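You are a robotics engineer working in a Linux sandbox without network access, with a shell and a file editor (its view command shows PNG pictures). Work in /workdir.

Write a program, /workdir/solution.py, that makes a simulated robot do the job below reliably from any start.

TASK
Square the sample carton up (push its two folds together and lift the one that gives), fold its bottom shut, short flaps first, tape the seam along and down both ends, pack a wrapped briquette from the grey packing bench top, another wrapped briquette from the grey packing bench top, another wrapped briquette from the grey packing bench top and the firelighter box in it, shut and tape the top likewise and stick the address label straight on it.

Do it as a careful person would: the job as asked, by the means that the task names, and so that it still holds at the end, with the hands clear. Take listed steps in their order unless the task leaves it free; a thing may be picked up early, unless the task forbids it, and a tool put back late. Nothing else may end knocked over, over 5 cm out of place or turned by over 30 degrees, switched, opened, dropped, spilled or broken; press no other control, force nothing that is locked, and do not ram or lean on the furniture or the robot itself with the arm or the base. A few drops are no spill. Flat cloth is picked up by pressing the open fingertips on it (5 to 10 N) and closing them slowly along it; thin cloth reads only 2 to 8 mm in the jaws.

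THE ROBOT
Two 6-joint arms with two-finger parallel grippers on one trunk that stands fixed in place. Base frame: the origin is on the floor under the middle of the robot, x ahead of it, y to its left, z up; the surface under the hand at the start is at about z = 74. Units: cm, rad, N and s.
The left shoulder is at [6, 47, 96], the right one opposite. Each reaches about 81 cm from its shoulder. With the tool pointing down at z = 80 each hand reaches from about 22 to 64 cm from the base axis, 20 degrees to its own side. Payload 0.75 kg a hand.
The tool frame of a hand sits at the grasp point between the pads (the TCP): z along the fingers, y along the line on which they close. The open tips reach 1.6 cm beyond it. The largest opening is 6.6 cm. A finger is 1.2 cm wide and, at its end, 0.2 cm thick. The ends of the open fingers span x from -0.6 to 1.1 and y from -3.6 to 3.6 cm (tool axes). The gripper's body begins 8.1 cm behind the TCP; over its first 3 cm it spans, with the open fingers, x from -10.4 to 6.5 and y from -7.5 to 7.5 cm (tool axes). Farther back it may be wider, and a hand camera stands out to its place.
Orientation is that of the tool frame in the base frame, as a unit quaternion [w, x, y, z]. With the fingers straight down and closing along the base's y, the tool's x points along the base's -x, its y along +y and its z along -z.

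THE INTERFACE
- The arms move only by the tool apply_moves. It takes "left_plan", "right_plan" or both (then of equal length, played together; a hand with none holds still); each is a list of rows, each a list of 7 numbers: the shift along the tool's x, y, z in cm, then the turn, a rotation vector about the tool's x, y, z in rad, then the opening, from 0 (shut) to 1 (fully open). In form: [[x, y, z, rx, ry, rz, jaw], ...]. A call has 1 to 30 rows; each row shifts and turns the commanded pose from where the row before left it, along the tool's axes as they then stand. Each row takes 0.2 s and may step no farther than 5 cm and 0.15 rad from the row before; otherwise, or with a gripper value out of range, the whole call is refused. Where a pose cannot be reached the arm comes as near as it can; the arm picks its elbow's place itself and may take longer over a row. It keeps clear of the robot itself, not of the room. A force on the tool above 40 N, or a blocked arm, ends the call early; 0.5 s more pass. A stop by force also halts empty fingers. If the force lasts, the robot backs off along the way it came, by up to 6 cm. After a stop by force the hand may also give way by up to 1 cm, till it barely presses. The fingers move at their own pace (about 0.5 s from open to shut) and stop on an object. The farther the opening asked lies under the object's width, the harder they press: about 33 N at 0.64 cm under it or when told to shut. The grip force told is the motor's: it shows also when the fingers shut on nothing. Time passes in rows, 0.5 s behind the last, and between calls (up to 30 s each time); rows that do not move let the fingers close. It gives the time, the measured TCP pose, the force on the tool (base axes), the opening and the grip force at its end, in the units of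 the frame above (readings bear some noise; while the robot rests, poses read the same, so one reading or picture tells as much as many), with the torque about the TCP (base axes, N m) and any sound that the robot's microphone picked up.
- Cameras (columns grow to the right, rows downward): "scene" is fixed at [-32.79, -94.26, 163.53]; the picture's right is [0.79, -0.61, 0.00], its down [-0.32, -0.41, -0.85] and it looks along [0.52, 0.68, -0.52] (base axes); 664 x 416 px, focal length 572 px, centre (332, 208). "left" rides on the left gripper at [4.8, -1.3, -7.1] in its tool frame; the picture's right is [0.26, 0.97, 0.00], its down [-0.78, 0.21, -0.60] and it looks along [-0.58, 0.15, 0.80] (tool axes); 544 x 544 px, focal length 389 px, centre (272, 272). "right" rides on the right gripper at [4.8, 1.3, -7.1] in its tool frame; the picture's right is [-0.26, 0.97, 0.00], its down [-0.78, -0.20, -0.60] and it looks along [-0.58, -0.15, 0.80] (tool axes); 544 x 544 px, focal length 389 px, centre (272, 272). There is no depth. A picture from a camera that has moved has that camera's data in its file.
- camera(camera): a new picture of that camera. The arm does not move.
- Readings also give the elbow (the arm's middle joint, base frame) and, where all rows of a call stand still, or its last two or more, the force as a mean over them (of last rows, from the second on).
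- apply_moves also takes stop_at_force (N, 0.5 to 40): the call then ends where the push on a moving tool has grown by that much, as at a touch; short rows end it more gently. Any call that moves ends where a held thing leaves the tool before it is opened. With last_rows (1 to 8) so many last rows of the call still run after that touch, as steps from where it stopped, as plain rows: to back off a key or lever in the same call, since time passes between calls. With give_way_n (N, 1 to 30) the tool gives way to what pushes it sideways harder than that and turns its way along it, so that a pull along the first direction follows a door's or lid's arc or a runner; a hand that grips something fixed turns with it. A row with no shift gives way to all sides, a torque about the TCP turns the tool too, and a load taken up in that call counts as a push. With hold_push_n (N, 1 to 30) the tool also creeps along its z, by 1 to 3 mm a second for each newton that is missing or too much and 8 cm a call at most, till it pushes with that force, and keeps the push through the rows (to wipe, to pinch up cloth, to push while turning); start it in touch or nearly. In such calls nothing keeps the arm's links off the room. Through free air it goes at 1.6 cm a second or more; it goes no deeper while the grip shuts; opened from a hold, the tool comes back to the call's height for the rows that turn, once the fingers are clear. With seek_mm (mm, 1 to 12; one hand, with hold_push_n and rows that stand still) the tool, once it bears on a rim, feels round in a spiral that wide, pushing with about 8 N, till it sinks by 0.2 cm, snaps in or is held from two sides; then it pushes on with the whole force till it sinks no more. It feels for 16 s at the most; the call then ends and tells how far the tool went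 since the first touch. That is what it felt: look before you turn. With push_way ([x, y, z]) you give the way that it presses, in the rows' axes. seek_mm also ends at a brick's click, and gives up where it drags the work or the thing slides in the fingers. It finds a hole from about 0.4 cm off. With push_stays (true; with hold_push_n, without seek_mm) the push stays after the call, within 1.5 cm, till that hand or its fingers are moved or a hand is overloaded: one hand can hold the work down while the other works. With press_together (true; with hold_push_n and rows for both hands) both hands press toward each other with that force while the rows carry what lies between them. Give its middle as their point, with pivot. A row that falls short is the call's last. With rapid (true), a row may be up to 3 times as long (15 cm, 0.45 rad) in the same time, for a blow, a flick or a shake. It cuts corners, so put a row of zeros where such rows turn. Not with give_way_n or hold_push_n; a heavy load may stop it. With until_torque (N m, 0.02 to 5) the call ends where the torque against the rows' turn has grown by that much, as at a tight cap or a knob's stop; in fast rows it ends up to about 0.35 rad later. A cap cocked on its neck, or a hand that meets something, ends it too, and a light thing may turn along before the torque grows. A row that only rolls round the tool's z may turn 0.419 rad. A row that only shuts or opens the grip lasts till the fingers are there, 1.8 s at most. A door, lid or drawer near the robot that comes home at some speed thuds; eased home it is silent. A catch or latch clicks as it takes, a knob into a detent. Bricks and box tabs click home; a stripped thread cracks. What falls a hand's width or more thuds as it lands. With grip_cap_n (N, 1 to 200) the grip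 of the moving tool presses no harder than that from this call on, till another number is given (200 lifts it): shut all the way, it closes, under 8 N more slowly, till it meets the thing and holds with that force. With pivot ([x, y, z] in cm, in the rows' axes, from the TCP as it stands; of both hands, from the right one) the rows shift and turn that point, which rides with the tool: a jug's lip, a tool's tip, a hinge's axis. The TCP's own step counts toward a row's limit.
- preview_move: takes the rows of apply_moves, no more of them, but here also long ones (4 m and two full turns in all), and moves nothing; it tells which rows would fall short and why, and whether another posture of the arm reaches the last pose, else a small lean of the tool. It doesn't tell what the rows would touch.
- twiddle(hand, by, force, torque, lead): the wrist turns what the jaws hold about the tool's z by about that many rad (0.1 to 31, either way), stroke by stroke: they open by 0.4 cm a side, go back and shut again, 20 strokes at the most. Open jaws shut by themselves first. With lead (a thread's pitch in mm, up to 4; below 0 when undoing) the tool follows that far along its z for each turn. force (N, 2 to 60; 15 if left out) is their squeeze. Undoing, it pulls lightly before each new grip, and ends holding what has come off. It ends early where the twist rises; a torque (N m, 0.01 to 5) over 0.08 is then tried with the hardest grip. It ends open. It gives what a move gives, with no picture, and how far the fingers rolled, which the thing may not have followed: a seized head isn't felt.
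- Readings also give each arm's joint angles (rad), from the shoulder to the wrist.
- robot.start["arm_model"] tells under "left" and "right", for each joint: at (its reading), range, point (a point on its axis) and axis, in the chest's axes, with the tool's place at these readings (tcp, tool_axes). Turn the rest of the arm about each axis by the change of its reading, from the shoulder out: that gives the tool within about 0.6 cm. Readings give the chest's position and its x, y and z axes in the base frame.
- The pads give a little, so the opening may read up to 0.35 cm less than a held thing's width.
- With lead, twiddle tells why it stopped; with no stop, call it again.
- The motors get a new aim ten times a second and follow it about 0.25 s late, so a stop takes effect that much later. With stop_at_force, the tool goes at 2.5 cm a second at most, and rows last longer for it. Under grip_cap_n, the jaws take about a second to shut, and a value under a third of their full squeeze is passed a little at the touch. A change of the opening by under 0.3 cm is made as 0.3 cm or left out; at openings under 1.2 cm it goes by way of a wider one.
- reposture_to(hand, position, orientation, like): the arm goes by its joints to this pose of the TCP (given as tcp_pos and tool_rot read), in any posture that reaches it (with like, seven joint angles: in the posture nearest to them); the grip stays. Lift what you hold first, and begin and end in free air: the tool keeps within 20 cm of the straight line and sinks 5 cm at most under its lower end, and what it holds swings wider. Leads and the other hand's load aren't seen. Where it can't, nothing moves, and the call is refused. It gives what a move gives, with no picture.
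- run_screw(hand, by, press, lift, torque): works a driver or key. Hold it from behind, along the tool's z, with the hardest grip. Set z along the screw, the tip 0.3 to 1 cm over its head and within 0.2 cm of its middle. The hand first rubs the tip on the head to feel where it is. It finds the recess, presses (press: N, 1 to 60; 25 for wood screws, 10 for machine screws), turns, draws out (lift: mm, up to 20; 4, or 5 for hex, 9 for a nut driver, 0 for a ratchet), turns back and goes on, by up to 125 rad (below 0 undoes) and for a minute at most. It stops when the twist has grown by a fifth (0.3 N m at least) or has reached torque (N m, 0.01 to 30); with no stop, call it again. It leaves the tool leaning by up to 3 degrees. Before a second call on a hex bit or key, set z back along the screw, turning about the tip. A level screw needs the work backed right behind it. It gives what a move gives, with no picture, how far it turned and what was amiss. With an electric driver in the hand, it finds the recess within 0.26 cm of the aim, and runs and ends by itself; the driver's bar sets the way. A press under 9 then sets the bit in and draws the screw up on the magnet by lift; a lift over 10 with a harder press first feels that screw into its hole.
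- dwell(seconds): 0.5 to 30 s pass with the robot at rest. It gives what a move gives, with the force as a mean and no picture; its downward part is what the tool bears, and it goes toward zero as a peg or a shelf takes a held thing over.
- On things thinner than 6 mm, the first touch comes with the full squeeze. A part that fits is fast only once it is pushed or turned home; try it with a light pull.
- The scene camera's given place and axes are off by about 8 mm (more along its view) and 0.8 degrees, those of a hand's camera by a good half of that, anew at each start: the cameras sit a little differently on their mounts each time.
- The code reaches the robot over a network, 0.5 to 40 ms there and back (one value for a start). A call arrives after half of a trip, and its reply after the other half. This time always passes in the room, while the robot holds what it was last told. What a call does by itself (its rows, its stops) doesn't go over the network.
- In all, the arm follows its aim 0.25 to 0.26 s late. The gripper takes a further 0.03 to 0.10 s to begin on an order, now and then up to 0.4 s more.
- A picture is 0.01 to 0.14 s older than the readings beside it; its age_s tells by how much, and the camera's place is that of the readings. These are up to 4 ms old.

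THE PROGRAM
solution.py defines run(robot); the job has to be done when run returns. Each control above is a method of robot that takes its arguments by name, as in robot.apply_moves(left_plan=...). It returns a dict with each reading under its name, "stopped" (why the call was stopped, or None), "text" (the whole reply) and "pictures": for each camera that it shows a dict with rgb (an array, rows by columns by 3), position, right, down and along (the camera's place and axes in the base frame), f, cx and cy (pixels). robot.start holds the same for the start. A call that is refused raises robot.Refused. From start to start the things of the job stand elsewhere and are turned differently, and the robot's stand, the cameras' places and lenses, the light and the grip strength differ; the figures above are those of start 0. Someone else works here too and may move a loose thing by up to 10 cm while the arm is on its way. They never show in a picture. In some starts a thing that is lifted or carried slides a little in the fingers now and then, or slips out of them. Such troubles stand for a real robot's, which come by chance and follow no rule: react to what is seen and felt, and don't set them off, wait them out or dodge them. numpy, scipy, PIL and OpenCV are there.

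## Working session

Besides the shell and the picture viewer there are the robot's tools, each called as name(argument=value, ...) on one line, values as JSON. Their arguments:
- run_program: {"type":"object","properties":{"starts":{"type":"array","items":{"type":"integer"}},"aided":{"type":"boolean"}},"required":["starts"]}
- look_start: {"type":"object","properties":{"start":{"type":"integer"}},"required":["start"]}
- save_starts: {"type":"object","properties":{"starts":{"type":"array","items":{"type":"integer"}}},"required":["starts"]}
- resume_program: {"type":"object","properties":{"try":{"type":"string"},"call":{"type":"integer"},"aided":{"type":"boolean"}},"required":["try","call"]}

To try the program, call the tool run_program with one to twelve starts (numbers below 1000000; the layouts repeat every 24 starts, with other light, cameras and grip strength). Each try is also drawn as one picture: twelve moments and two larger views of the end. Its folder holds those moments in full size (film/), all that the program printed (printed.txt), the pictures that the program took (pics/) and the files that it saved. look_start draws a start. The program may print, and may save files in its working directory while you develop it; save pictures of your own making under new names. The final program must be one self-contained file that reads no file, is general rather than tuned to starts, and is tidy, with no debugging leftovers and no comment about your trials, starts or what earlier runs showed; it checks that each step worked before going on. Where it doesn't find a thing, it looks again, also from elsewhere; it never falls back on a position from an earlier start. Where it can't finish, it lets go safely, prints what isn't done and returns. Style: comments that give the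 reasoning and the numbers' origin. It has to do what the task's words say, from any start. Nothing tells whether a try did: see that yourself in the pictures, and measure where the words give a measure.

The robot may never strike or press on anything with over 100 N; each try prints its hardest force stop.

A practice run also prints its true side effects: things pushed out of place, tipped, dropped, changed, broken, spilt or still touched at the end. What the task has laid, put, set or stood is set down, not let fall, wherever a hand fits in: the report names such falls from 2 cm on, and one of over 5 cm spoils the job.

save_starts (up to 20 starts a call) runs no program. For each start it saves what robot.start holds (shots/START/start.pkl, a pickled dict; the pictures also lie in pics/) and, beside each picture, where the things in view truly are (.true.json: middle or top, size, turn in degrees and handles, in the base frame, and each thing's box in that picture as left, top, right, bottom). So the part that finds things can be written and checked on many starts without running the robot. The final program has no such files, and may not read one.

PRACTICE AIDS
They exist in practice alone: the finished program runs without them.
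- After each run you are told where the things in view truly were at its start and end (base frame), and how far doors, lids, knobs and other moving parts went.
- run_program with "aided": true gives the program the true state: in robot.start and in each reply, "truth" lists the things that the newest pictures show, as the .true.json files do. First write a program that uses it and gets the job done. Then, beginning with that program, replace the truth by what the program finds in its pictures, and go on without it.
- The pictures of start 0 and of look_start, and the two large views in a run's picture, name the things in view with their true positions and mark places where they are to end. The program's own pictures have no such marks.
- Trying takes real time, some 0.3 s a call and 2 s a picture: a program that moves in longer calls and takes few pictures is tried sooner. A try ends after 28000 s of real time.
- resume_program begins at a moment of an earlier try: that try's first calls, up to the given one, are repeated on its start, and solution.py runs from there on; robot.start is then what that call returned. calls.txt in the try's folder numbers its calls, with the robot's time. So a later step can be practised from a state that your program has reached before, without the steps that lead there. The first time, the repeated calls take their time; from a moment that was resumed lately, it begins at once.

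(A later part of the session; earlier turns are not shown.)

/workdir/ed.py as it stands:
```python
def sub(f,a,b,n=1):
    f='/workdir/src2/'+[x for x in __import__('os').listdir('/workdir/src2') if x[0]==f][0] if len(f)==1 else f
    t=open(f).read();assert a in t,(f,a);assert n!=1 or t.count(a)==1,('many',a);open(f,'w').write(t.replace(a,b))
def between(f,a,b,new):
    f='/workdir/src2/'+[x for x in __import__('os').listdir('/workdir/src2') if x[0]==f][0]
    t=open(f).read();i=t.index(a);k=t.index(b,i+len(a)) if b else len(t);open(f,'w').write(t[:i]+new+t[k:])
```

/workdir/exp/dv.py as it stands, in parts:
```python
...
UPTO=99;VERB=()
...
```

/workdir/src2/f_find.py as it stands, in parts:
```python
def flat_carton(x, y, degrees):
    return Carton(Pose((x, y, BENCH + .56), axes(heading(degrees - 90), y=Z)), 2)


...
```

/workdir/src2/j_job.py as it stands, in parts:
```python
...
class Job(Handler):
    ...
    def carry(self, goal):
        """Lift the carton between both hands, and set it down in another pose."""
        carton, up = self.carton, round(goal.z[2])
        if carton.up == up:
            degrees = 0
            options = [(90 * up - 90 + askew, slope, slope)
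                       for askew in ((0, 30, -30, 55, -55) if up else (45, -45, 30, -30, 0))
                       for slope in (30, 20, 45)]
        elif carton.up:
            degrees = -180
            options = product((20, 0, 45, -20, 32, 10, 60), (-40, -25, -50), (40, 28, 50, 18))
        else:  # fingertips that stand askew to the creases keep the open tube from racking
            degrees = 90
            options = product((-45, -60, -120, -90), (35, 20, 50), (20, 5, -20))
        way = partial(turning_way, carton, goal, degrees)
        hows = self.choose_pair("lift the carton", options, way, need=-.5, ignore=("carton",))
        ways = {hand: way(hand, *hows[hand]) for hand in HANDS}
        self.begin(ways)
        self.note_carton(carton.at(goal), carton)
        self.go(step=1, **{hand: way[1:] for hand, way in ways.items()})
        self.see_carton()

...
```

```bash
cd /workdir; cat > tmp/e1.py <<'E'
from ed import *
sub('j','''                       for askew in ((0, 30, -30, 55, -55) if up else (45, -45, 30, -30, 0))
                       for slope in (30, 20, 45)]''','''                       for askew in ((0, 30, -30, 55, -55) if up else (45, -45, 30, -30, 20, -20, 0))
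                       for slope in (30, 20, 45 if up else 50)]''')
E
PYTHONPATH=. python3 tmp/e1.py
cat > exp/o.py <<'E'
ATTEMPTS=3;UPTO=4
_m=main
def main(j):
    j.loud=2; j.squaring_place=flat_carton(36.1,18.8,88).pose; _m(j)
E
./m 99:171 114; sed -n 236,702p src2/j_job.py
```

```text
        hows = self.choose_pair("fold the short flaps", options, way, 1, -1, ignore=("carton",))
        self.follow({hand: way(hand, *hows[hand]) for hand in HANDS}, step=.7)
        self.bend((1, 3), 54)
        self.see_carton()
        if min(self.carton.flaps[end][1::2]) < 30:
            raise Trouble("a short flap has stayed up")
        for i in (1, 3):
            self.crease(i)

    def crease(self, i):
        # The empty carton's flaps are pinched right against their walls. Over the goods they dip
        # only so far, and are held there instead.
        empty = self.carton.up == BOTTOM
        stages = [(.5, 7, OPEN), (.5, 3.5, OPEN), (1.5, 1.5, OPEN)]
        stages += ([(1.5, -3.8, OPEN), (.8, -3.8, 3), (.15, -3.8, 0)] if empty else
                   [(1.5, -2, OPEN), (-.2, -3.7, OPEN)])
        ways = self.plan("crease a flap", [(1,), (-1,)],
                         lambda way_round: {"left": crease_way(self.carton, i, way_round, stages)},
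                         need=-.5, ignore=("carton",))
        self.follow(ways, step=.7, rest=4)
        for seconds in (1,) if empty else (20, 20):
            self.wait(seconds)
        self.go(step=.7, left=ways["left"][-2:0:-1] + ways["left"][1::-1])
        self.bend([i], 84)

    def long_flaps(self):
        """The numbers of the long flaps: the one toward the robot, then the far one."""
        return (2, 0) if self.carton.pose.y @ self.carton.lid.y > 0 else (0, 2)

    def backing(self, i):
        """The right hand's way that sets its fingertips against a long wall."""
        wall, lid = self.carton.flap(self.carton.up, i, 0), self.carton.lid

        def ways(along, depth, turn, degrees, roll):
            toward = bearing(lid.x) + turn * np.sign(wall.y @ lid.y)
            return {"right": [poke(wall @ (0, -.8 - out, -depth) + along * lid.x, toward, degrees, roll,
                                   force * wall.y) for out, force in ((1.8, 0), (0, .1))]}

        options = product((-5.5, -7.5, -9.3), (2, 1), (35, 50, 25, 15), (55, 70, 45, 35), (90, -90))
        return self.plan("back the carton", options, ways, .1, -1, poke=("carton",))["right"]

    def holding_down(self, i):
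        """The right hand's way that presses the empty carton on the bench by an upright long flap."""
        return self.plan("hold the carton down", product((42, 47, 52, 58), (5.8, 6.3), (0, 180)),
                         lambda *how: {"right": pinch_way(self.carton, i, *how)},
                         .5, -1, touch=("carton",))["right"]

    def swing_long(self, i, goal, seconds, steady):
        """The left hand swings a long flap to `goal` degrees, the right going the way `steady` first.

        The crease takes 6 to 9 N, under which the arms give way by centimetres. So the force is
        sent along with each aim, and corrected by how far the hand lags.
        """
        carton, way, across = self.carton, np.sign(goal), self.carton.lid.y
        options = product((0, 20, -20, 35, -35, 50, -50), (0, 180))
        how = self.choose("fold a long flap", options,
                          lambda *how: {"left": hook_way(carton, i, goal, *how), "right": steady[-1]},
                          .7, -1.5, touch=("carton",))
        whole = hook_way(carton, i, goal, *how)
        self.follow({"right": steady}, step=.7)
        self.follow({"left": whole[:3]})
        self.bend([i], .58 * goal)
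        aim, extra, more, done, first = whole[2], np.zeros(3), 0, 0, carton.flaps[carton.up][i]
        count = math.ceil(abs(goal - first) / 8)
        for _ in range(2 * count + 4):
            done += norm(self.lag("left")) < 1.1
            if done > count + 1:
                self.wait(seconds)
                break
            extra += self.needed_force("left", 15) - aim.push[:3]
            aim = hook(carton, i, way, np.interp(done, (0, count), (first, goal)), *how, min(4 * done, 7))
            aim.push[:3] += extra
            # Held down, the carton gets most of the counterforce from the bench.
            more = np.clip(more + .7 * self.lag("right") @ across, -4, 4)
            counter = (more - (.9 if way > 0 else .3) * aim.push[:3] @ across) * across
            self.go(step=.7, left=aim, right=Aim(steady[-1].pose, 0, steady[-1].push[:3] + counter))
        self.go(step=.7, left=whole[-1], right=steady[-1])
        self.go(step=.7, right=steady[::-1])

    def fold_long(self, end):
        """Held flat for 25 s, a long flap springs back only to 52 degrees. From 45 degrees on, one
        open hand can press both down."""
        self.stand(end)
        near, far = self.long_flaps()
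        for i, steady in ((far, self.holding_down), (near, self.backing)):
            if self.carton.flaps[end][i] < 44:
                self.swing_long(i, 92, 25, steady(2 - i))
                self.see_carton()
            if self.carton.flaps[end][i] < 44:
                raise Trouble("a long flap has not folded")

    def open_top(self):
        """The gripper fits into the carton only with its mount out over a long wall."""
        self.stand(TOP)
        far = self.long_flaps()[1]
        self.swing_long(far, -75, 3, self.holding_down(2 - far))
        self.see_carton()
        if self.carton.flaps[TOP][far] > -28:
            raise Trouble("the far flap has not opened out")

    # -- taping

    def hold_seam(self):
        """Press both long flaps down with the right hand's open fingers, near its end of the seam."""
        lid = self.carton.lid

        def ways(degrees):
            return {"right": [Aim(placed(lean(lid.x, degrees), HEEL, lid @ (-8, 0, up)), gap, -force * Z)
                              for up, gap, force in ((9, OPEN, 0), (3, OPEN, 5), (0, 4.6, 10), (0, 4.6, 17))]}

        self.follow(self.plan("hold the flaps", [(48,), (52,)], ways, ignore=("carton",)), step=.7)
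        self.bend((0, 2), 90)
        if norm(self.lag("right")) > 2:
            raise Trouble("the flaps do not go down")

    def hold_side(self):
        """Press the carton on the bench beside the gun's lane, so that the roller cannot push it."""
        lid = self.carton.lid

        def ways(along, turn, degrees, roll):
            return {"right": [poke(lid @ (along, -6.2, up), bearing(lid.x) + turn, degrees, roll, -force * Z)
                              for up, force in ((3.5, 0), (.5, 0), (.5, 19))]}

        options = product((-4, -6, -8), (55, 45, 38, 32), (40, 50, 57), (0, 25, -25))
        with self.keeping_out(block(lid, (-24, -3.5, -6), (20, 3.5, 32))):
            chosen = self.plan("hold the carton", options, ways, .6, -1, touch=("carton",))
        self.follow(chosen, step=.7)

    def gun_hold(self, pose):
        """The hold on the gun, off by the few degrees that keep the wrist's roll from its ends."""
        turn, = self.choose("grasp the tape gun", [(0,), (4,), (-4,), (8,), (-8,)],
                            lambda turn: {"left": grasp_way(pose, twisted(GUN_HOLD, turn))},
                            .8, ignore=("tape gun",), touch=("bench",))
        return twisted(GUN_HOLD, turn)

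    def roll_gun(self, gun):
        """Draw the fallen gun toward its place, with a quarter turn toward its proper side.

        From its wrong side it has to be stood right on its edge, with the handle raised to make room
        for the gripper. From an edge it tips over by itself after some 30 degrees. Where only a
        slanting hand reaches it, it is just drawn nearer.
        """
        home, flipped = self.gun_home, gun.z[2] < -.5
        across = heading(bearing(gun.p - self.arms["left"].shoulder) - 90)
        turn = (bearing(home.x) - bearing(gun.x) + 180) % 360 - 180

        def ways(degrees, slant, along, way_round, part, aside):
            R = about(across, slant) @ lean(way_round * heading(bearing(gun.x)), 0)
            hold = Aim(gun.inv() @ Pose(gun @ (along, 0, 0) + .7 * Z, R), 5)
            way = tipping_way(gun, hold, degrees, part[0] * (home.p - gun.p) + aside * Y,
                              part[1] * turn, .22 * (degrees < -90))
            off = way[-1] + (8 + along) * way_round * way[-1].x if degrees < -90 else way[-1].back(6)
            return {"left": grasp_way(gun, hold) + way[1:] + [Aim(off, 3 if degrees < -90 else 5)]}

        options = list(product((3, 0, -3), (-1, 1), ((1, 1), (.5, .5), (.8, 0), (.2, .2)),
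                                         (0, -4, 4, 8)))
        for roll in ((-97 if flipped else -58 * round(gun.y[2]), 0), (0, 15), (0, 30), (0, 45)):
            with contextlib.suppress(Trouble):
                way = self.plan("roll it", options, partial(ways, *roll), .4, -.5,
                                ignore=("tape gun",), touch=("bench",))["left"]
                break
        else:
            raise Trouble("the fallen tape gun is out of reach")
        self.begin({"left": way})
        self.go(rest=2, left=way[1])
        self.grip("left", 0)
        self.go(step=1, turn=.05, left=way[2:-1])
        self.grip("left", way[-1].gap)
        self.go(step=1, left=way[-1])
        self.note("tape gun", way[-2] @ way[1].pose.inv() @ gun)

    def see_gun(self):
        for _ in range(5 * self.gun_fell):
            p = self.things["tape gun"] @ (7, 0, 0)
            views = [self.look("left", p, p + eye) for eye in ((-10, -8, 38), (-14, 8, 34))]
            merit, _, gun = max((kind.likeliest(views, self.free_cells("tape gun", 0))
                                 for kind in FALLEN_GUNS), key=lambda match: match[0])
            if merit < .8:
                break
            self.note("tape gun", gun)
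            with contextlib.suppress(Trouble):
                self.gun_fell = not (gun.z[2] > .5 and self.gun_hold(gun))
            if not self.gun_fell:
                break
            self.roll_gun(gun)
        self.see("tape gun", "left")

    def pick_gun(self, aside=0):
        """Take the gun up, to be laid down later at its own place or so far to the left of it."""
        self.see_gun()
        self.pick("left", "tape gun", self.gun_hold(self.things["tape gun"]))
        place = self.gun_home + aside * Y
        self.held["left"] = "tape gun", self.gun_hold(place), place

    def return_gun(self):
        """See that the gun lies at its own place, even if it has slipped on the way."""
        for _ in range(3):
            if "left" in self.held:
                self.put("left", self.held["left"][2])
            self.see_gun()
            if apart(self.things["tape gun"], self.gun_home) < 3.5:
                return
            self.pick_gun()
        raise Trouble("the tape gun does not come to lie at its place")

    def take_gun(self, legs):
        """Hold the gun over the seam. Gives its pose in the hand, as the other hand's camera sees it."""
        if "left" not in self.held:
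            self.pick_gun()
        lid, in_hand = self.carton.lid, GUN_HOLD.pose.inv()
        self.begin({"left": gun_way(lid, in_hand, sum(legs, READY) + AWAY)})
        self.go(left=gun_way(lid, in_hand, READY))
        view = self.look("right", lid @ (10, 0, 16), lid @ (-26, -3, 17))
        self.check_hold("left")
        view.mask(load=False)
        in_hand = fit_held_gun(view, self.where("left"), in_hand)
        if not in_hand:
            self.gun_swings = True
            raise Trouble("the tape gun has turned in the fingers")
        self.burden("left", "tape gun", Aim(in_hand.inv()))
        return in_hand

    def roll_tape(self, in_hand, legs):
        lid, pressing = self.carton.lid, ()

        def roll(*track, rest=0, times=1):
            track = [(*point[:3], *np.multiply(times, point[3:])) for point in track]
            self.go(step=.7, rest=rest, left=gun_way(lid, in_hand, track))
            self.check_hold("left")

        def drop():
            """How far the roller is under its aim. Pressing on a wall twists the gun and pries a
            weak grip open; the roller then sinks by 11 times what the pads part."""
            return self.lag("left")[2] + 11 * (self.opening("left") - TAPE_GUN.width)

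        for leg in legs:
            (along, up, *how), least = leg[0], 1.5 if pressing and drop() > 1.2 else 1
            for times in (least, least + .4, 2.2):  # tape that has stuck is heard to unroll
                if times > least:
                    roll(leg[0], *pressing, times=0)
                roll(*pressing * 2, leg[0], times=times)
                if not pressing or "rip" in self.heard:
                    break
            if up < 0:  # the tape tears if it leaves the wall over 2 cm before the edge
                roll((along, up + np.clip(drop() - .6, 0, 2.2), *how), times=times)
            roll(*leg[1:], rest=2)
            # The hand's lag tells where the card really is, and 1 cm makes 4 N.
            pressing, normal = leg[-1:], lid.x if leg[-1][1] else Z
            lid = lid - normal * np.clip(self.lag("left") @ normal, -.8, .8)
        roll((END, -4, *pressing[0][2:]))
        # Too low, the tape roll would meet the carton's edge before the blade cuts.
        up = min(TAIL + drop(), -4)
        roll((END, up, *pressing[0][2:]))
        # Tilting the gun back brings its blade onto the tape, at about 42 degrees.
        for tilt in range(53, 30, -3):
            roll((END, up, tilt, -3, 0))
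            if "snap" in self.heard:
                break
        roll(*AWAY, rest=3)
        self.go(step=1, right=[self.aim("right") + up * Z - back * lid.x
                               for up, back in ((0, 0), (1.5, 0), (6, 2.5))])

    def tack(self, end):
        """One hand cannot hold the flaps shut and keep out of the gun's lane as well. So a first
        piece of tape, over the seam's far half, holds them for the long one."""
        self.stand(end)
        in_hand = self.take_gun(TACK)
        self.hold_seam()
        self.roll_tape(in_hand, TACK)
        self.see_carton()
        if min(self.carton.flaps[end][::2]) < 80:
            raise Trouble("the tape does not hold the flaps")

    def tape(self, end):
        self.stand(end)
        in_hand = self.take_gun(STRIP)
        self.hold_side()
        self.roll_tape(in_hand, STRIP)
        self.attempt("put the tape gun back", self.return_gun)
        views, lid = self.see_carton(), self.carton.lid
        for aside in (0, 6, None):  # a finger may hide an end
            if taped(views, lid):
                return
            if aside is not None:
                views += [self.look(hand, lid @ (14 * side, aside, -7), lid @ (25 * side, 7 * side, 15))
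                          for hand, side in zip(HANDS, (1, -1))]
        raise Trouble("the tape is not all along the seam and down both ends")

    # -- packing

    def pack(self, n):
        """Only the left hand reaches into the carton; the right lays out for it what is too far."""
        waiting = [name for name in (GOODS[:3] if n < 3 else GOODS) if name not in self.packed]
        name = max(waiting, key=lambda name: self.things[name].p[1] if name in self.things else -99)
        self.stand(TOP)
        for fallen in waiting:  # what slipped from the hand over the carton has landed in it
            if fallen in self.things and (abs(self.carton.lid.inv() @ self.things[fallen].p) < (10, 6, 11)).all():
                self.note(fallen, None)
                return self.packed.append(fallen)
        ways = partial(packing_ways, self.carton.lid, n)
        # Inside the carton the gripper's mount has to lean out over a long wall.
        rooms = [self.roomiest([(hold, 90), (hold, -90)], ways, 1, -.3, poke=("bench", "carton"))
                 for hold in all_holds(name, ((20, 3), (15, 2.5), (20, 2.5), (15, 2)), [0])]
        options = [option for _, option in sorted(rooms, key=lambda found: -found[0]) if option]

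        def first_fit(pose):
            return next((option for option in options if self.fits("left", name, pose, option[0])), None)

        self.see(name, self.nearer_hand(name))
        if not first_fit(self.things[name]):
            self.shift(name, (place for place in self.places(name, vec(29, 0, 0), [])
                                         if first_fit(place - .7 * Y) and first_fit(place + .7 * Y)))
            self.see(name, "left")
        if not first_fit(self.things[name]):
            raise Trouble(f"the left hand cannot take the {name}")
        hold, way_round = first_fit(self.things[name])
        way = ways(hold, way_round)["left"]
        self.pick("left", name, hold)
        self.begin({"left": way})
        for aim in way[1:]:
            self.go(step=1, turn=.05, left=aim)
            if self.lag("left")[2] < -.7:  # it has come to rest on something that has rolled there
                break
        self.check_hold("left")
        self.packed.append(name)
        self.let_go("left", .8)
        self.go(step=1, left=[self.aim("left").back(4), way[0].pose])
        self.note_carton(self.carton)

    # -- the label

    def labelling_ways(self):
        """A hand, and its ways to peel the label off and to lay it on; None if there is no room."""
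        label, lid = self.things["label"], self.carton.lid
        for swing, hand, way_round in product((0, 20, -20, 35, -35), HANDS[::-1], (-1, 1)):
            peeling = peeling_way(label, way_round, swing)
            if self.rate({hand: peeling}, touch=("label",))[0] > .3:
                # The leaflet shows it lengthwise on one long flap; this keeps 1 cm to the edge.
                for turn, across in product((0, 180), (3, -3)):
                    laying = laying_way(lid @ flat((0, across), turn, 0), way_round, swing)
                    if self.rate({hand: laying}, touch=("carton",))[0] > .2:
                        return hand, peeling, laying
        return None

    def push_aside(self):
        """Push the shut carton along its seam till it no longer stands before the label."""
        carton, lid = self.carton, self.carton.lid
        for off in range(6, 21, 2):
            self.note_carton(carton.moved((off - 1) * lid.x, 0))
            if self.labelling_ways():
                break
        self.note_carton(carton)

        def ways(hand, degrees):
            return {hand: [Aim(placed(lean(lid.x, degrees), TOE, lid @ (on - LENGTH / 2, 0, up)), OPEN)
                           for on, up in ((-2.5, 2), (-2.5, -5), (off, -5), (off - 3, -5), (off - 3, 2))]}

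        pushing = self.plan("push the carton aside", product(HANDS, (25, 40)), ways, .5,
                            ignore=("carton",))
        self.begin(pushing)
        self.note_carton(carton.moved(off * lid.x, 0), carton)
        self.go(step=.7, **{hand: way[1:] for hand, way in pushing.items()})
        self.see_carton()

    def peel_label(self):
        self.see("label", self.nearer_hand("label"))
        if not self.labelling_ways():
            self.push_aside()
        if not self.labelling_ways():
            raise Trouble("there is no room to take the label")
        hand, way, laying = self.labelling_ways()
        self.begin({hand: way})
        self.go(step=.7, rest=2, **{hand: way[1]})
        self.grip(hand, 0)
        self.burden(hand, "label", Aim(self.things["label"].inv() @ way[1].pose))
        self.laying, self.label_taken = (hand, laying), True
        self.go(step=.5, **{hand: way[2:]})

    def lay_label(self):
        hand, way = self.laying
        self.begin({hand: way})
        self.go(step=.5, rest=2, **{hand: way[1:-3]})
        self.burden(hand)
        self.laying = None
        self.go(rest=3, **{hand: way[-3]})
        self.go(step=.5, **{hand: way[-2:]})

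    def stuck_label(self):
        """The label's pose on the carton, or None if it is not there."""
        lid, views = self.carton.lid, []
        for eye in ((0, 8, 25), (8, 3, 31)):
            views.append(self.look("left", lid.p, lid @ eye))
            label = STUCK_LABEL.find(views, norm((MAP - lid.p)[..., :2]) < 8)
            if label:
                return label
        return None

    def label(self):
        self.see_carton()
        if not (self.laying or self.label_taken and self.stuck_label()):
            self.peel_label()
        if self.laying:
            self.lay_label()
        label = self.stuck_label()
        if not label:
            raise Trouble("the label is not to be seen on the carton")
        self.press_on(label)

    def check_label(self):
        self.see_carton()
        label = self.stuck_label()
        if not label or abs(label.x @ self.carton.lid.y) > sin(8):
            raise Trouble("the label does not lie straight on the carton")

    def press_on(self, label):
        def ways(turn):
            return {"left": [Aim(placed(lean(turn * label.x, 0), BALL, label @ (along, 0, up)), gap, -force * Z)
                             for along, gap in ((0, 0), (0, 5.4), (2.3, 2), (4.6, 5.4), (-2.3, 2), (-4.6, 5.4))
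                             for up, force in ((2.5, 0), (.5, 0), (.5, 12), (.5, 12), (.5, 12), (.5, 0), (2.5, 0))]}

        self.follow(self.plan("press the label on", [(1,), (-1,)], ways, touch=("carton",)), step=.7)

    # -- the whole

    def steps(self):
        def shut(end, name):
            return [(f"fold the {name}'s short flaps", self.fold_short, end),
                    (f"fold the {name}'s long flaps", self.fold_long, end),
                    (f"tack the {name} shut", self.tack, end), (f"tape the {name}", self.tape, end)]

        return [("find the things", self.survey), ("make room", self.make_room),
                ("square the carton", self.square), *shut(BOTTOM, "bottom"),
                ("turn the carton over and open its top", self.open_top),
                *[(f"pack the {name}", self.pack, n) for n, name in enumerate(GOODS)],
                *shut(TOP, "top"), ("stick the label on", self.label),
                ("have it straight", self.check_label)]

    def finish(self):
        self.recover()
        for hand in HANDS:
            self.park(hand)

    def attempt(self, what, step, *args):
        for failures in range(ATTEMPTS):
            self.slack = min(.4 * failures, 1)  # the hull is about that much larger than the hand
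            try:
                step(*args)
                return True
            except (Trouble, self.robot.Refused) as trouble:
                print(f"Trying to {what}: {trouble}.")
                with contextlib.suppress(Trouble, self.robot.Refused):
                    self.recover()
        return False


def run(robot):
    job = Job(robot)
    steps = job.steps()
    while steps and job.attempt(*steps[0]):
        del steps[0]
    tidying = [("put the tape gun back", job.return_gun)] if job.gun_home else []
    tidying.append(("get the hands clear", job.finish))
    steps += [step for step in tidying if not job.attempt(*step)]
    if steps:
        print("Not done: " + "; ".join(step[0] for step in steps) + ".")
    else:
        print("The carton is packed, taped and labelled.")
```

resume_program(try="099_start171", call=114, aided=true)

```text
start 171: the program ran to its end; ended at 456 s after 94 calls; force stops 1, the hardest at 40 N; side effects: none; picture: runs/103_start171/film.png
truly, at the start (base frame, cm): wrapped briquette middle [29.9, -13.8, 75.9], turned -15.0 degrees; sample carton inside top [34.6, 29.6, 81.8], turned -78.0 degrees; wrapped briquette middle [27.6, -25.0, 75.9], turned -136.0 degrees; wrapped briquette middle [26.5, -3.2, 75.9], turned -23.0 degrees; firelighter box middle [40.0, -24.5, 75.5], turned -141.0 degrees; address label middle [47.0, -10.4, 81.5], turned -53.0 degrees; sample carton front bottom flap middle [30.3, 28.6, 74.2], turned to 0.0 degrees (shut 90.0, open 0.0); sample carton back bottom flap middle [33.5, 14.0, 75.1], turned to 0.0 degrees (shut 90.0, open 0.0); sample carton left bottom flap middle [29.9, 32.1, 74.8], turned to 0.0 degrees (shut 90.0, open 0.0); sample carton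 back wall middle [42.2, 15.9, 75.1], turned to 178.0 degrees (shut 90.0, open 0.0); sample carton left wall middle [38.2, 34.0, 74.8], turned to 2.0 degrees (shut 90.0, open 0.0); sample carton right bottom flap middle [34.6, 10.6, 74.4], turned to -0.0 degrees (shut 90.0, open 0.0); sample carton left top flap middle [46.5, 35.8, 74.8], turned to 0.0 degrees (shut 90.0, open 0.0); sample carton front top flap middle [47.6, 32.5, 74.2], turned to 0.0 degrees (shut 90.0, open 0.0); sample carton back top flap middle [50.8, 17.8, 75.1], turned to 0.0 degrees (shut 90.0, open 0.0); label feeder middle [49.1, -8.8, 77.7], turned -53.0 degrees
truly, at the end (base frame, cm): sample carton middle [30.7, 23.6, 86.6], turned -115.0 degrees; wrapped briquette middle [30.0, -33.7, 75.9], turned 30.0 degrees; sample carton inside top [37.7, 20.4, 91.1], turned -115.0 degrees; wrapped briquette middle [27.6, -25.0, 75.9], turned -136.0 degrees; wrapped briquette middle [29.9, -13.8, 75.9], turned -15.0 degrees; firelighter box middle [40.0, -24.5, 75.5], turned -141.0 degrees; address label middle [47.0, -10.4, 81.5], turned -53.0 degrees; sample carton front bottom flap middle [30.6, 23.6, 95.5], turned to -1.4 degrees (shut 90.0, open 0.0); sample carton left bottom flap middle [40.5, 26.9, 90.8], turned to 97.8 degrees (shut 90.0, open 0.0); sample carton left wall middle [42.2, 30.3, 86.6], turned to 87.4 degrees (shut 90.0, open 0.0); sample carton back bottom flap middle [44.5, 16.6, 95.5], turned to -1.3 degrees (shut 90.0, open 0.0); sample carton right bottom flap middle [34.6, 13.3, 90.7], turned to 98.8 degrees (shut 90.0, open 0.0); sample carton left top flap middle [42.2, 30.3, 78.2], turned to 0.1 degrees (shut 90.0, open 0.0); sample carton back wall middle [44.4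, 16.6, 86.6], turned to 92.6 degrees (shut 90.0, open 0.0); sample carton front top flap middle [30.7, 23.6, 77.8], turned to 0.1 degrees (shut 90.0, open 0.0); red tape gun middle [38.7, 53.1, 76.9], turned 11.0 degrees
truly, parts that move: sample carton front bottom flap turns from 90 (shut) to 0 (open) degrees: 0 at the start, -1.5 to 1.3 on the way, -1.4 at the end; sample carton back bottom flap turns from 90 (shut) to 0 (open) degrees: 0 at the start, -1.3 to 1.6 on the way, -1.3 at the end; sample carton left bottom flap turns from 90 (shut) to 0 (open) degrees: 0 at the start, 0 to 172 on the way, 97.8 at the end; sample carton back wall turns from 90 (shut) to 0 (open) degrees: 178 at the start, 56.8 to 178 on the way, 92.6 at the end; sample carton left wall turns from 90 (shut) to 0 (open) degrees: 2 at the start, 2 to 123.2 on the way, 87.4 at the end; sample carton right bottom flap turns from 90 (shut) to 0 (open) degrees: -0 at the start, -0 to 172 on the way, 98.8 at the end; sample carton left top flap turns from 90 (shut) to 0 (open) degrees: 0 at the start, 0 to 0.1 on the way, 0.1 at the end; sample carton front top flap turns from 90 (shut) to 0 (open) degrees: 0 at the start, -0.2 to 0.8 on the way, 0.1 at the end
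```

```bash
cd /workdir; cat mk.py; cat src2/a_geom.py src2/b_arm.py
```

```text
import sys,pickle,glob,os
# mk.py [final] exp/x.py [run[:start] call]
a=sys.argv[1:];files=[x for x in a if x.endswith('.py')];rest=[x for x in a if not x.endswith('.py') and x!='final']
src=sorted(glob.glob('/workdir/src2/*.py'))
if 'final' in a: src=[s for s in src if 'z_dev' not in s]
t=''.join(open(f).read() for f in src)+''.join('\n'+open(f).read() for f in files)
if rest:
    r=rest[0].split(':');d=glob.glob(f'/workdir/runs/{int(r[0]):03d}_start{r[1] if len(r)>1 else "*"}')[0]
    st=pickle.load(open(d+'/log.pkl','rb'))['states'][int(rest[1])]
    t+=f'\nSTATE=pickle.loads({pickle.dumps((int(rest[1]),st))!r})\n'
open('/workdir/solution.py','w').write(t)
import contextlib
import copy
import math
import re
from functools import partial
from itertools import islice, product

import cv2
import numpy as np
from scipy.interpolate import interp1d
from scipy.ndimage import gaussian_filter1d, minimum_filter1d
from scipy.spatial.transform import Rotation

# ----------------------------------------------------------------------------------------------
# Geometry. Lengths are in cm; angles are in rad unless a function says degrees.
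# ----------------------------------------------------------------------------------------------

X, Y, Z = np.eye(3)
HANDS = ("left", "right")
OTHER = {"left": "right", "right": "left"}
BENCH = 74.0  # height of the bench top, from the task


class Trouble(Exception):
    """A step cannot be done, or its check failed."""


def vec(*values):
    return np.array(values, float)


def norm(v):
    return np.linalg.norm(v, axis=-1)


def unit(v):
    v = np.asarray(v, float)
    return v / np.linalg.norm(v, axis=-1, keepdims=True)


def cos(degrees):
    return np.cos(np.radians(degrees))


def sin(degrees):
    return np.sin(np.radians(degrees))


def heading(degrees):
    return vec(cos(degrees), sin(degrees), 0)


def bearing(v):
    """Direction of v on the bench, in degrees."""
    return math.degrees(math.atan2(v[1], v[0]))


def rot(v):
    return cv2.Rodrigues(np.asarray(v, float))[0]


def about(axis, degrees):
    return rot(axis * math.radians(degrees))


def rotvec(R):
    return Rotation.from_matrix(R).as_rotvec()


def axes(z, x=None, y=None):
    """The rotation with this z axis whose x (or y) axis is nearest to the one given."""
    z = unit(z)
    y = np.cross(z, x) if y is None else np.asarray(y, float)
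    y = unit(y - z * (y @ z))
    return np.column_stack([np.cross(y, z), y, z])


class Pose:
    """A frame: origin p and axes R. pose @ thing takes a pose or points to the outer frame."""

    def __init__(self, p=(0, 0, 0), R=np.eye(3)):
        self.p, self.R = np.array(p, float), np.array(R, float)
        self.x, self.y, self.z = self.R.T

    def __matmul__(self, thing):
        if isinstance(thing, Pose):
            return Pose(self.p + self.R @ thing.p, self.R @ thing.R)
        return self.p + np.asarray(thing, float) @ self.R.T

    def __add__(self, shift):
        return Pose(self.p + shift, self.R)

    def __sub__(self, shift):
        return Pose(self.p - shift, self.R)

    def inv(self):
        return Pose(-self.p @ self.R, self.R.T)

    def back(self, distance):
        return self + -distance * self.z

    def turned(self, R, centre):
        return Pose(centre + R @ (self.p - centre), R @ self.R)


def flat(p, degrees, z=BENCH):
    """An upright frame at height z whose x axis has the given bearing."""
    return Pose((p[0], p[1], z), about(Z, degrees))


def placed(R, local, point):
    """The pose with axes R whose own point `local` lies at `point`."""
    return Pose(point - R @ local, R)


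def block(frame, low, high):
    """A box, as (pose of its middle, half sizes), from two opposite corners in a frame."""
    low, high = np.array(low, float), np.array(high, float)
    return Pose(frame @ ((low + high) / 2), frame.R), np.abs(high - low) / 2


def box_distance(points, boxes):
    """Signed distance from each point to the nearest of the boxes."""
    nearest = np.full(points.shape[:-1], 99.0)
    for frame, half in boxes:
        d = np.abs((points - frame.p) @ frame.R) - half
        nearest = np.minimum(nearest, norm(np.maximum(d, 0)) + np.minimum(d.max(-1), 0))
    return nearest


# ----------------------------------------------------------------------------------------------
# One arm: kinematics, joint errors and a hull of spheres
# ----------------------------------------------------------------------------------------------

# Link lengths, the elbow's offset angle and the joint ranges are those of
# robot.start["arm_model"]. Its third joint is fixed, which leaves six.
UPPER_ARM, FOREARM, HAND, ELBOW_OFFSET = 30.585, 30.0, 19.97, 0.1959
JOINT_LOW = vec(-3.054, -1.815, 0.035, -3.054, -1.832, -3.054)
JOINT_HIGH = vec(3.054, 1.2217, 3.106, 3.054, 2.199, 3.054)
OPEN = 6.6  # widest opening of the jaws

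# The servos stop short by a dead band and sag under the arm's weight. Both were fitted to the
# difference between commanded and read joint angles in free air, and are added to each command.
DEAD_BAND = np.radians([0.12, 0.53, 0.42, 0.18, 0.18, 0.15])
SAG_PER_NM = np.radians([0, 0.15, 0.13, 0.5, 0.3, 0])
# Under a push they give way like springs (fitted to the torque readings). A hand presses with a
# chosen force, and stays in place, when its command lies that much beyond what it touches.
GIVE_PER_NM = np.radians([0.8, 0.2, 0.25, 0.9, 0.45, 5.0])

# Spheres (x, y, z, radius) round the gripper in the tool frame, measured in pictures that one
# hand took of the other. A finger's y counts outward from its pad.
FINGER = vec((.25, .1, 1.15, .5), (.2, .5, -.3, .9), (.9, 1.2, -2.3, 1), (-.8, 1.2, -2.3, 1),
             (1.8, 1.55, -4.5, 1.2), (-1.7, 1.55, -4.5, 1.2))
BODY = vec(*[(0, y, -8.4, 1.8) for y in (-6.2, -3.7, -1.2, 1.2, 3.7, 6.2)],  # rail
           *[(x, y, z, 1.9) for x, z in ((-10, -11), (-7.6, -11.9)) for y in (-.8, .8)],  # mount
           (-5, 0, -12, 1.6), (-1.2, 0, -11.3, 3), (0, 0, -15.5, 3.8), (0, 0, -20, 3.6))  # motors
TOOL_IN_WRIST = np.column_stack([-Z, Y, X])


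def spin(axis, angles):
    """Rotations about a coordinate axis (0, 1 or 2), one for each angle."""
    i, j = (axis + 1) % 3, (axis + 2) % 3
    R = np.zeros((len(angles), 3, 3))
    R[:, axis, axis] = 1
    R[:, i, i] = R[:, j, j] = np.cos(angles)
    R[:, j, i] = np.sin(angles)
    R[:, i, j] = -R[:, j, i]
    return R


class Arm:
    """Joint angles are always the motors' readings; poses are true ones, as far as calibrated."""

    def __init__(self, hand):
        self.hand = hand
        self.side = 1.0 if hand == "left" else -1.0
        self.sign = vec(-self.side, 1, 1, -self.side, 1, -self.side)  # the left arm is mirrored
        self.shoulder = vec(6, 47 * self.side, 96)
        self.offset = np.zeros(6)  # true joint angles less the readings
        self.shift = np.zeros(3)  # true place of the shoulder less the given one
        self.mount = self.camera = None  # the camera's given and true pose in the tool frame
        self.cast = np.zeros(2)  # how warm and how red the grey bench looks to that camera
        self.q = None  # where the arm was last sent
        self.gap = OPEN  # the opening last asked for
        self.load = np.zeros((0, 4))  # spheres round what the hand holds, in the tool frame
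        self.steepest = 90  # how far down (degrees) the fingers may point as they carry that
        self.push = np.zeros(6)  # the force (N) and torque (N cm) it was last told to exert
        self.sent = None  # the pose the robot has as its command
        self.trend = np.zeros(6)  # each joint's last direction, for the dead band

    def chain(self, Q, true=True):
        """TCP, tool axes, joint centres (shoulder, elbow, wrist) and joint axes for rows of Q."""
        a = (np.atleast_2d(Q) + self.offset * true) * self.sign
        shoulder = np.tile(self.shoulder + self.shift * true, (len(a), 1))
        waist = spin(2, a[:, 0])
        elbow = shoulder + UPPER_ARM * (waist @ spin(1, a[:, 1] + ELBOW_OFFSET))[:, :, 2]
        fore = waist @ spin(1, a[:, 1] + a[:, 2] - np.pi / 2) @ spin(0, a[:, 3])
        wrist = elbow + FOREARM * fore[:, :, 0]
        R = fore @ spin(1, a[:, 4]) @ spin(0, a[:, 5]) @ TOOL_IN_WRIST
        joint_axes = np.stack([waist[:, :, 2], waist[:, :, 1], waist[:, :, 1], fore[:, :, 0],
                               fore[:, :, 1], R[:, :, 2]], 1) * self.sign[:, None]
        return wrist + HAND * R[:, :, 2], R, (shoulder, elbow, wrist), joint_axes

    def tool(self, q=None, true=True):
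        p, R = self.chain(self.q if q is None else q, true)[:2]
        return Pose(p[0], R[0])

    def sag(self, q, push=np.zeros(6)):
        """How far each joint gives under a push and the links' weights (kg, of a ViperX 300)."""
        p, R, centres, joint_axes = self.chain(q, False)
        (s, e, w), z = [c[0] for c in centres], R[0, :, 2]
        joints, torque = np.array([s, s, e, w, w, w]), np.zeros(6)
        links = ((.79, s + .68 * (e - s)), (.32, e + .35 * (w - e)), (.41, e + .84 * (w - e)),
                 (.115, w + 4.7 * z), (.6, w + 11 * z))
        for n, (mass, centre) in enumerate(links, 2):
            torque[:n] += mass * .0981 * np.cross(centre - joints[:n], joint_axes[0, :n])[:, 2]
        pushing = ((np.cross(p - joints, push[:3]) + push[3:]) * joint_axes[0]).sum(1) / 100
        return SAG_PER_NM * torque - GIVE_PER_NM * pushing

    def solve(self, P, R, roll=None, flip=1):
        """Joint angles along the tool places P and axes R, without a jump of the wrist.

        The forearm's roll goes on from `roll`, else `flip` picks one of the two wrist postures.
        Where the wrist is nearly straight the roll follows only in part: an exact answer
        would spin it round for the sake of a degree.
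        """
        z = R[:, :, 2]
        for _ in range(2):
            w = P - HAND * z - self.shoulder - self.shift
            d = np.clip(norm(w), 1, UPPER_ARM + FOREARM - 1e-6)
            slope = np.arctan2(np.hypot(w[:, 0], w[:, 1]), w[:, 2])
            upper = slope - np.arccos((UPPER_ARM**2 + d * d - FOREARM**2) / (2 * UPPER_ARM * d))
            lower = slope + np.arccos((FOREARM**2 + d * d - UPPER_ARM**2) / (2 * FOREARM * d))
            waist = np.arctan2(w[:, 1], w[:, 0])
            fore = spin(2, waist) @ spin(1, lower - np.pi / 2)
            M = fore.transpose(0, 2, 1) @ R @ TOOL_IN_WRIST.T
            exact = np.arctan2(flip * M[:, 1, 0], -flip * M[:, 2, 0])
            now = exact[0] if roll is None else (roll + self.offset[3]) * self.sign[3]
            rolls = np.zeros(len(P))
            for i, bent in enumerate(1 - M[:, 0, 0] ** 2):
                now += ((exact[i] - now + np.pi / 2) % np.pi - np.pi / 2) * min(1, bent / .12**2)
                rolls[i] = now
            pitch = np.arctan2(M[:, 1, 0] * np.sin(rolls) - M[:, 2, 0] * np.cos(rolls), M[:, 0, 0])
            wrist = spin(0, rolls) @ spin(1, pitch)
            z = (fore @ wrist)[:, :, 0]
        rest = wrist.transpose(0, 2, 1) @ M
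        twist = np.unwrap(np.arctan2(rest[:, 2, 1] - rest[:, 1, 2], rest[:, 1, 1] + rest[:, 2, 2]))
        upper -= ELBOW_OFFSET
        angles = np.column_stack([waist, upper, lower - upper, rolls, pitch, twist])
        return angles * self.sign - self.offset

    def spheres(self, Q, gap):
        """Centres (rows of Q, spheres, 3) and radii: the fingers, the body, the arm, the load."""
        p, R, (shoulder, elbow, wrist), _ = self.chain(Q)
        lens = vec((5.2, -1.4 * self.side, -8, 1.3))
        parts = np.vstack([FINGER, FINGER * vec(1, -1, 1, 1), BODY, lens, self.load])
        local = np.tile(parts[:, :3], (len(p), 1, 1))
        local[:, :FINGERS, 1] += np.reshape(gap, (-1, 1)) / 2 * np.sign(parts[:FINGERS, 1])
        centres = p[:, None] + local @ R.transpose(0, 2, 1)
        links = [elbow + t * (wrist - elbow) for t in (0, .2, .4, .55, .7, .85)]
        links += [shoulder + t * (elbow - shoulder) for t in (.6, .8)]
        n = len(parts) - len(self.load)
        return (np.concatenate([centres[:, :n], np.stack(links, 1), centres[:, n:]], 1),
                np.r_[parts[:n, 3], np.full(len(links), 3.4), parts[n:, 3]])


FINGERS = 2 * len(FINGER)  # so many of an arm's spheres are the fingers'
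ARM = FINGERS + len(BODY) + 9  # and so many its own, before those of its load


def joint_room(Q):
    """Least angle left to a joint's end. The elbow's is 0.3 rad short of the stretched arm."""
    low = JOINT_LOW.copy()
    low[2] = ELBOW_OFFSET + 0.3
    return np.minimum(Q - low, JOINT_HIGH - Q).min()


def wrist_room(Q):
    """A nearly straight wrist counts as little room (cm); one at an end, or spinning, as none."""
    spinning = np.abs(np.diff(Q[:, 3])).max(initial=0)
    to_end = np.minimum(Q - JOINT_LOW, JOINT_HIGH - Q)[:, 3:].min()
    return min(0.6 + 5 * np.abs(Q[:, 4]).min(), 6 * (0.75 - spinning), 200 * (to_end - .02))


class Aim:
    """A point of a hand's way: its pose, its opening (None: as before) and the force it exerts."""

    def __init__(self, pose, gap=None, force=(0, 0, 0), at=(0, 0, 0)):
        self.pose, self.gap = pose, gap
        self.push = np.r_[force, np.cross(pose.R @ at, force)]


def interpolate(ways, step, turn):
    """Cut lists of aims, one for each hand and played together, into rows: P, R, gaps, pushes."""
    count = max(len(way) for way in ways.values())
    ways = {hand: way + way[-1:] * (count - len(way)) for hand, way in ways.items()}
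    rows = {hand: [(a.pose.p, a.pose.R, a.gap, a.push)] for hand, (a, *_) in ways.items()}
    for k in range(1, count):
        legs = {hand: (b.pose.p - a.pose.p, rotvec(a.pose.R.T @ b.pose.R), b.push - a.push)
                for hand, way in ways.items() for a, b in [way[k - 1:k + 1]]}
        n = max(1, *(math.ceil(max(norm(d) / step, norm(v) / turn, norm(f[:3]) / 3))
                     for d, v, f in legs.values()))
        for hand, (d, v, f) in legs.items():
            a, b = ways[hand][k - 1:k + 1]
            rows[hand] += [(a.pose.p + d * t, a.pose.R @ rot(v * t), b.gap, a.push + f * t)
                           for t in np.arange(1, n + 1) / n]
    return {hand: [np.array(column) for column in zip(*rows[hand])] for hand in ways}
```

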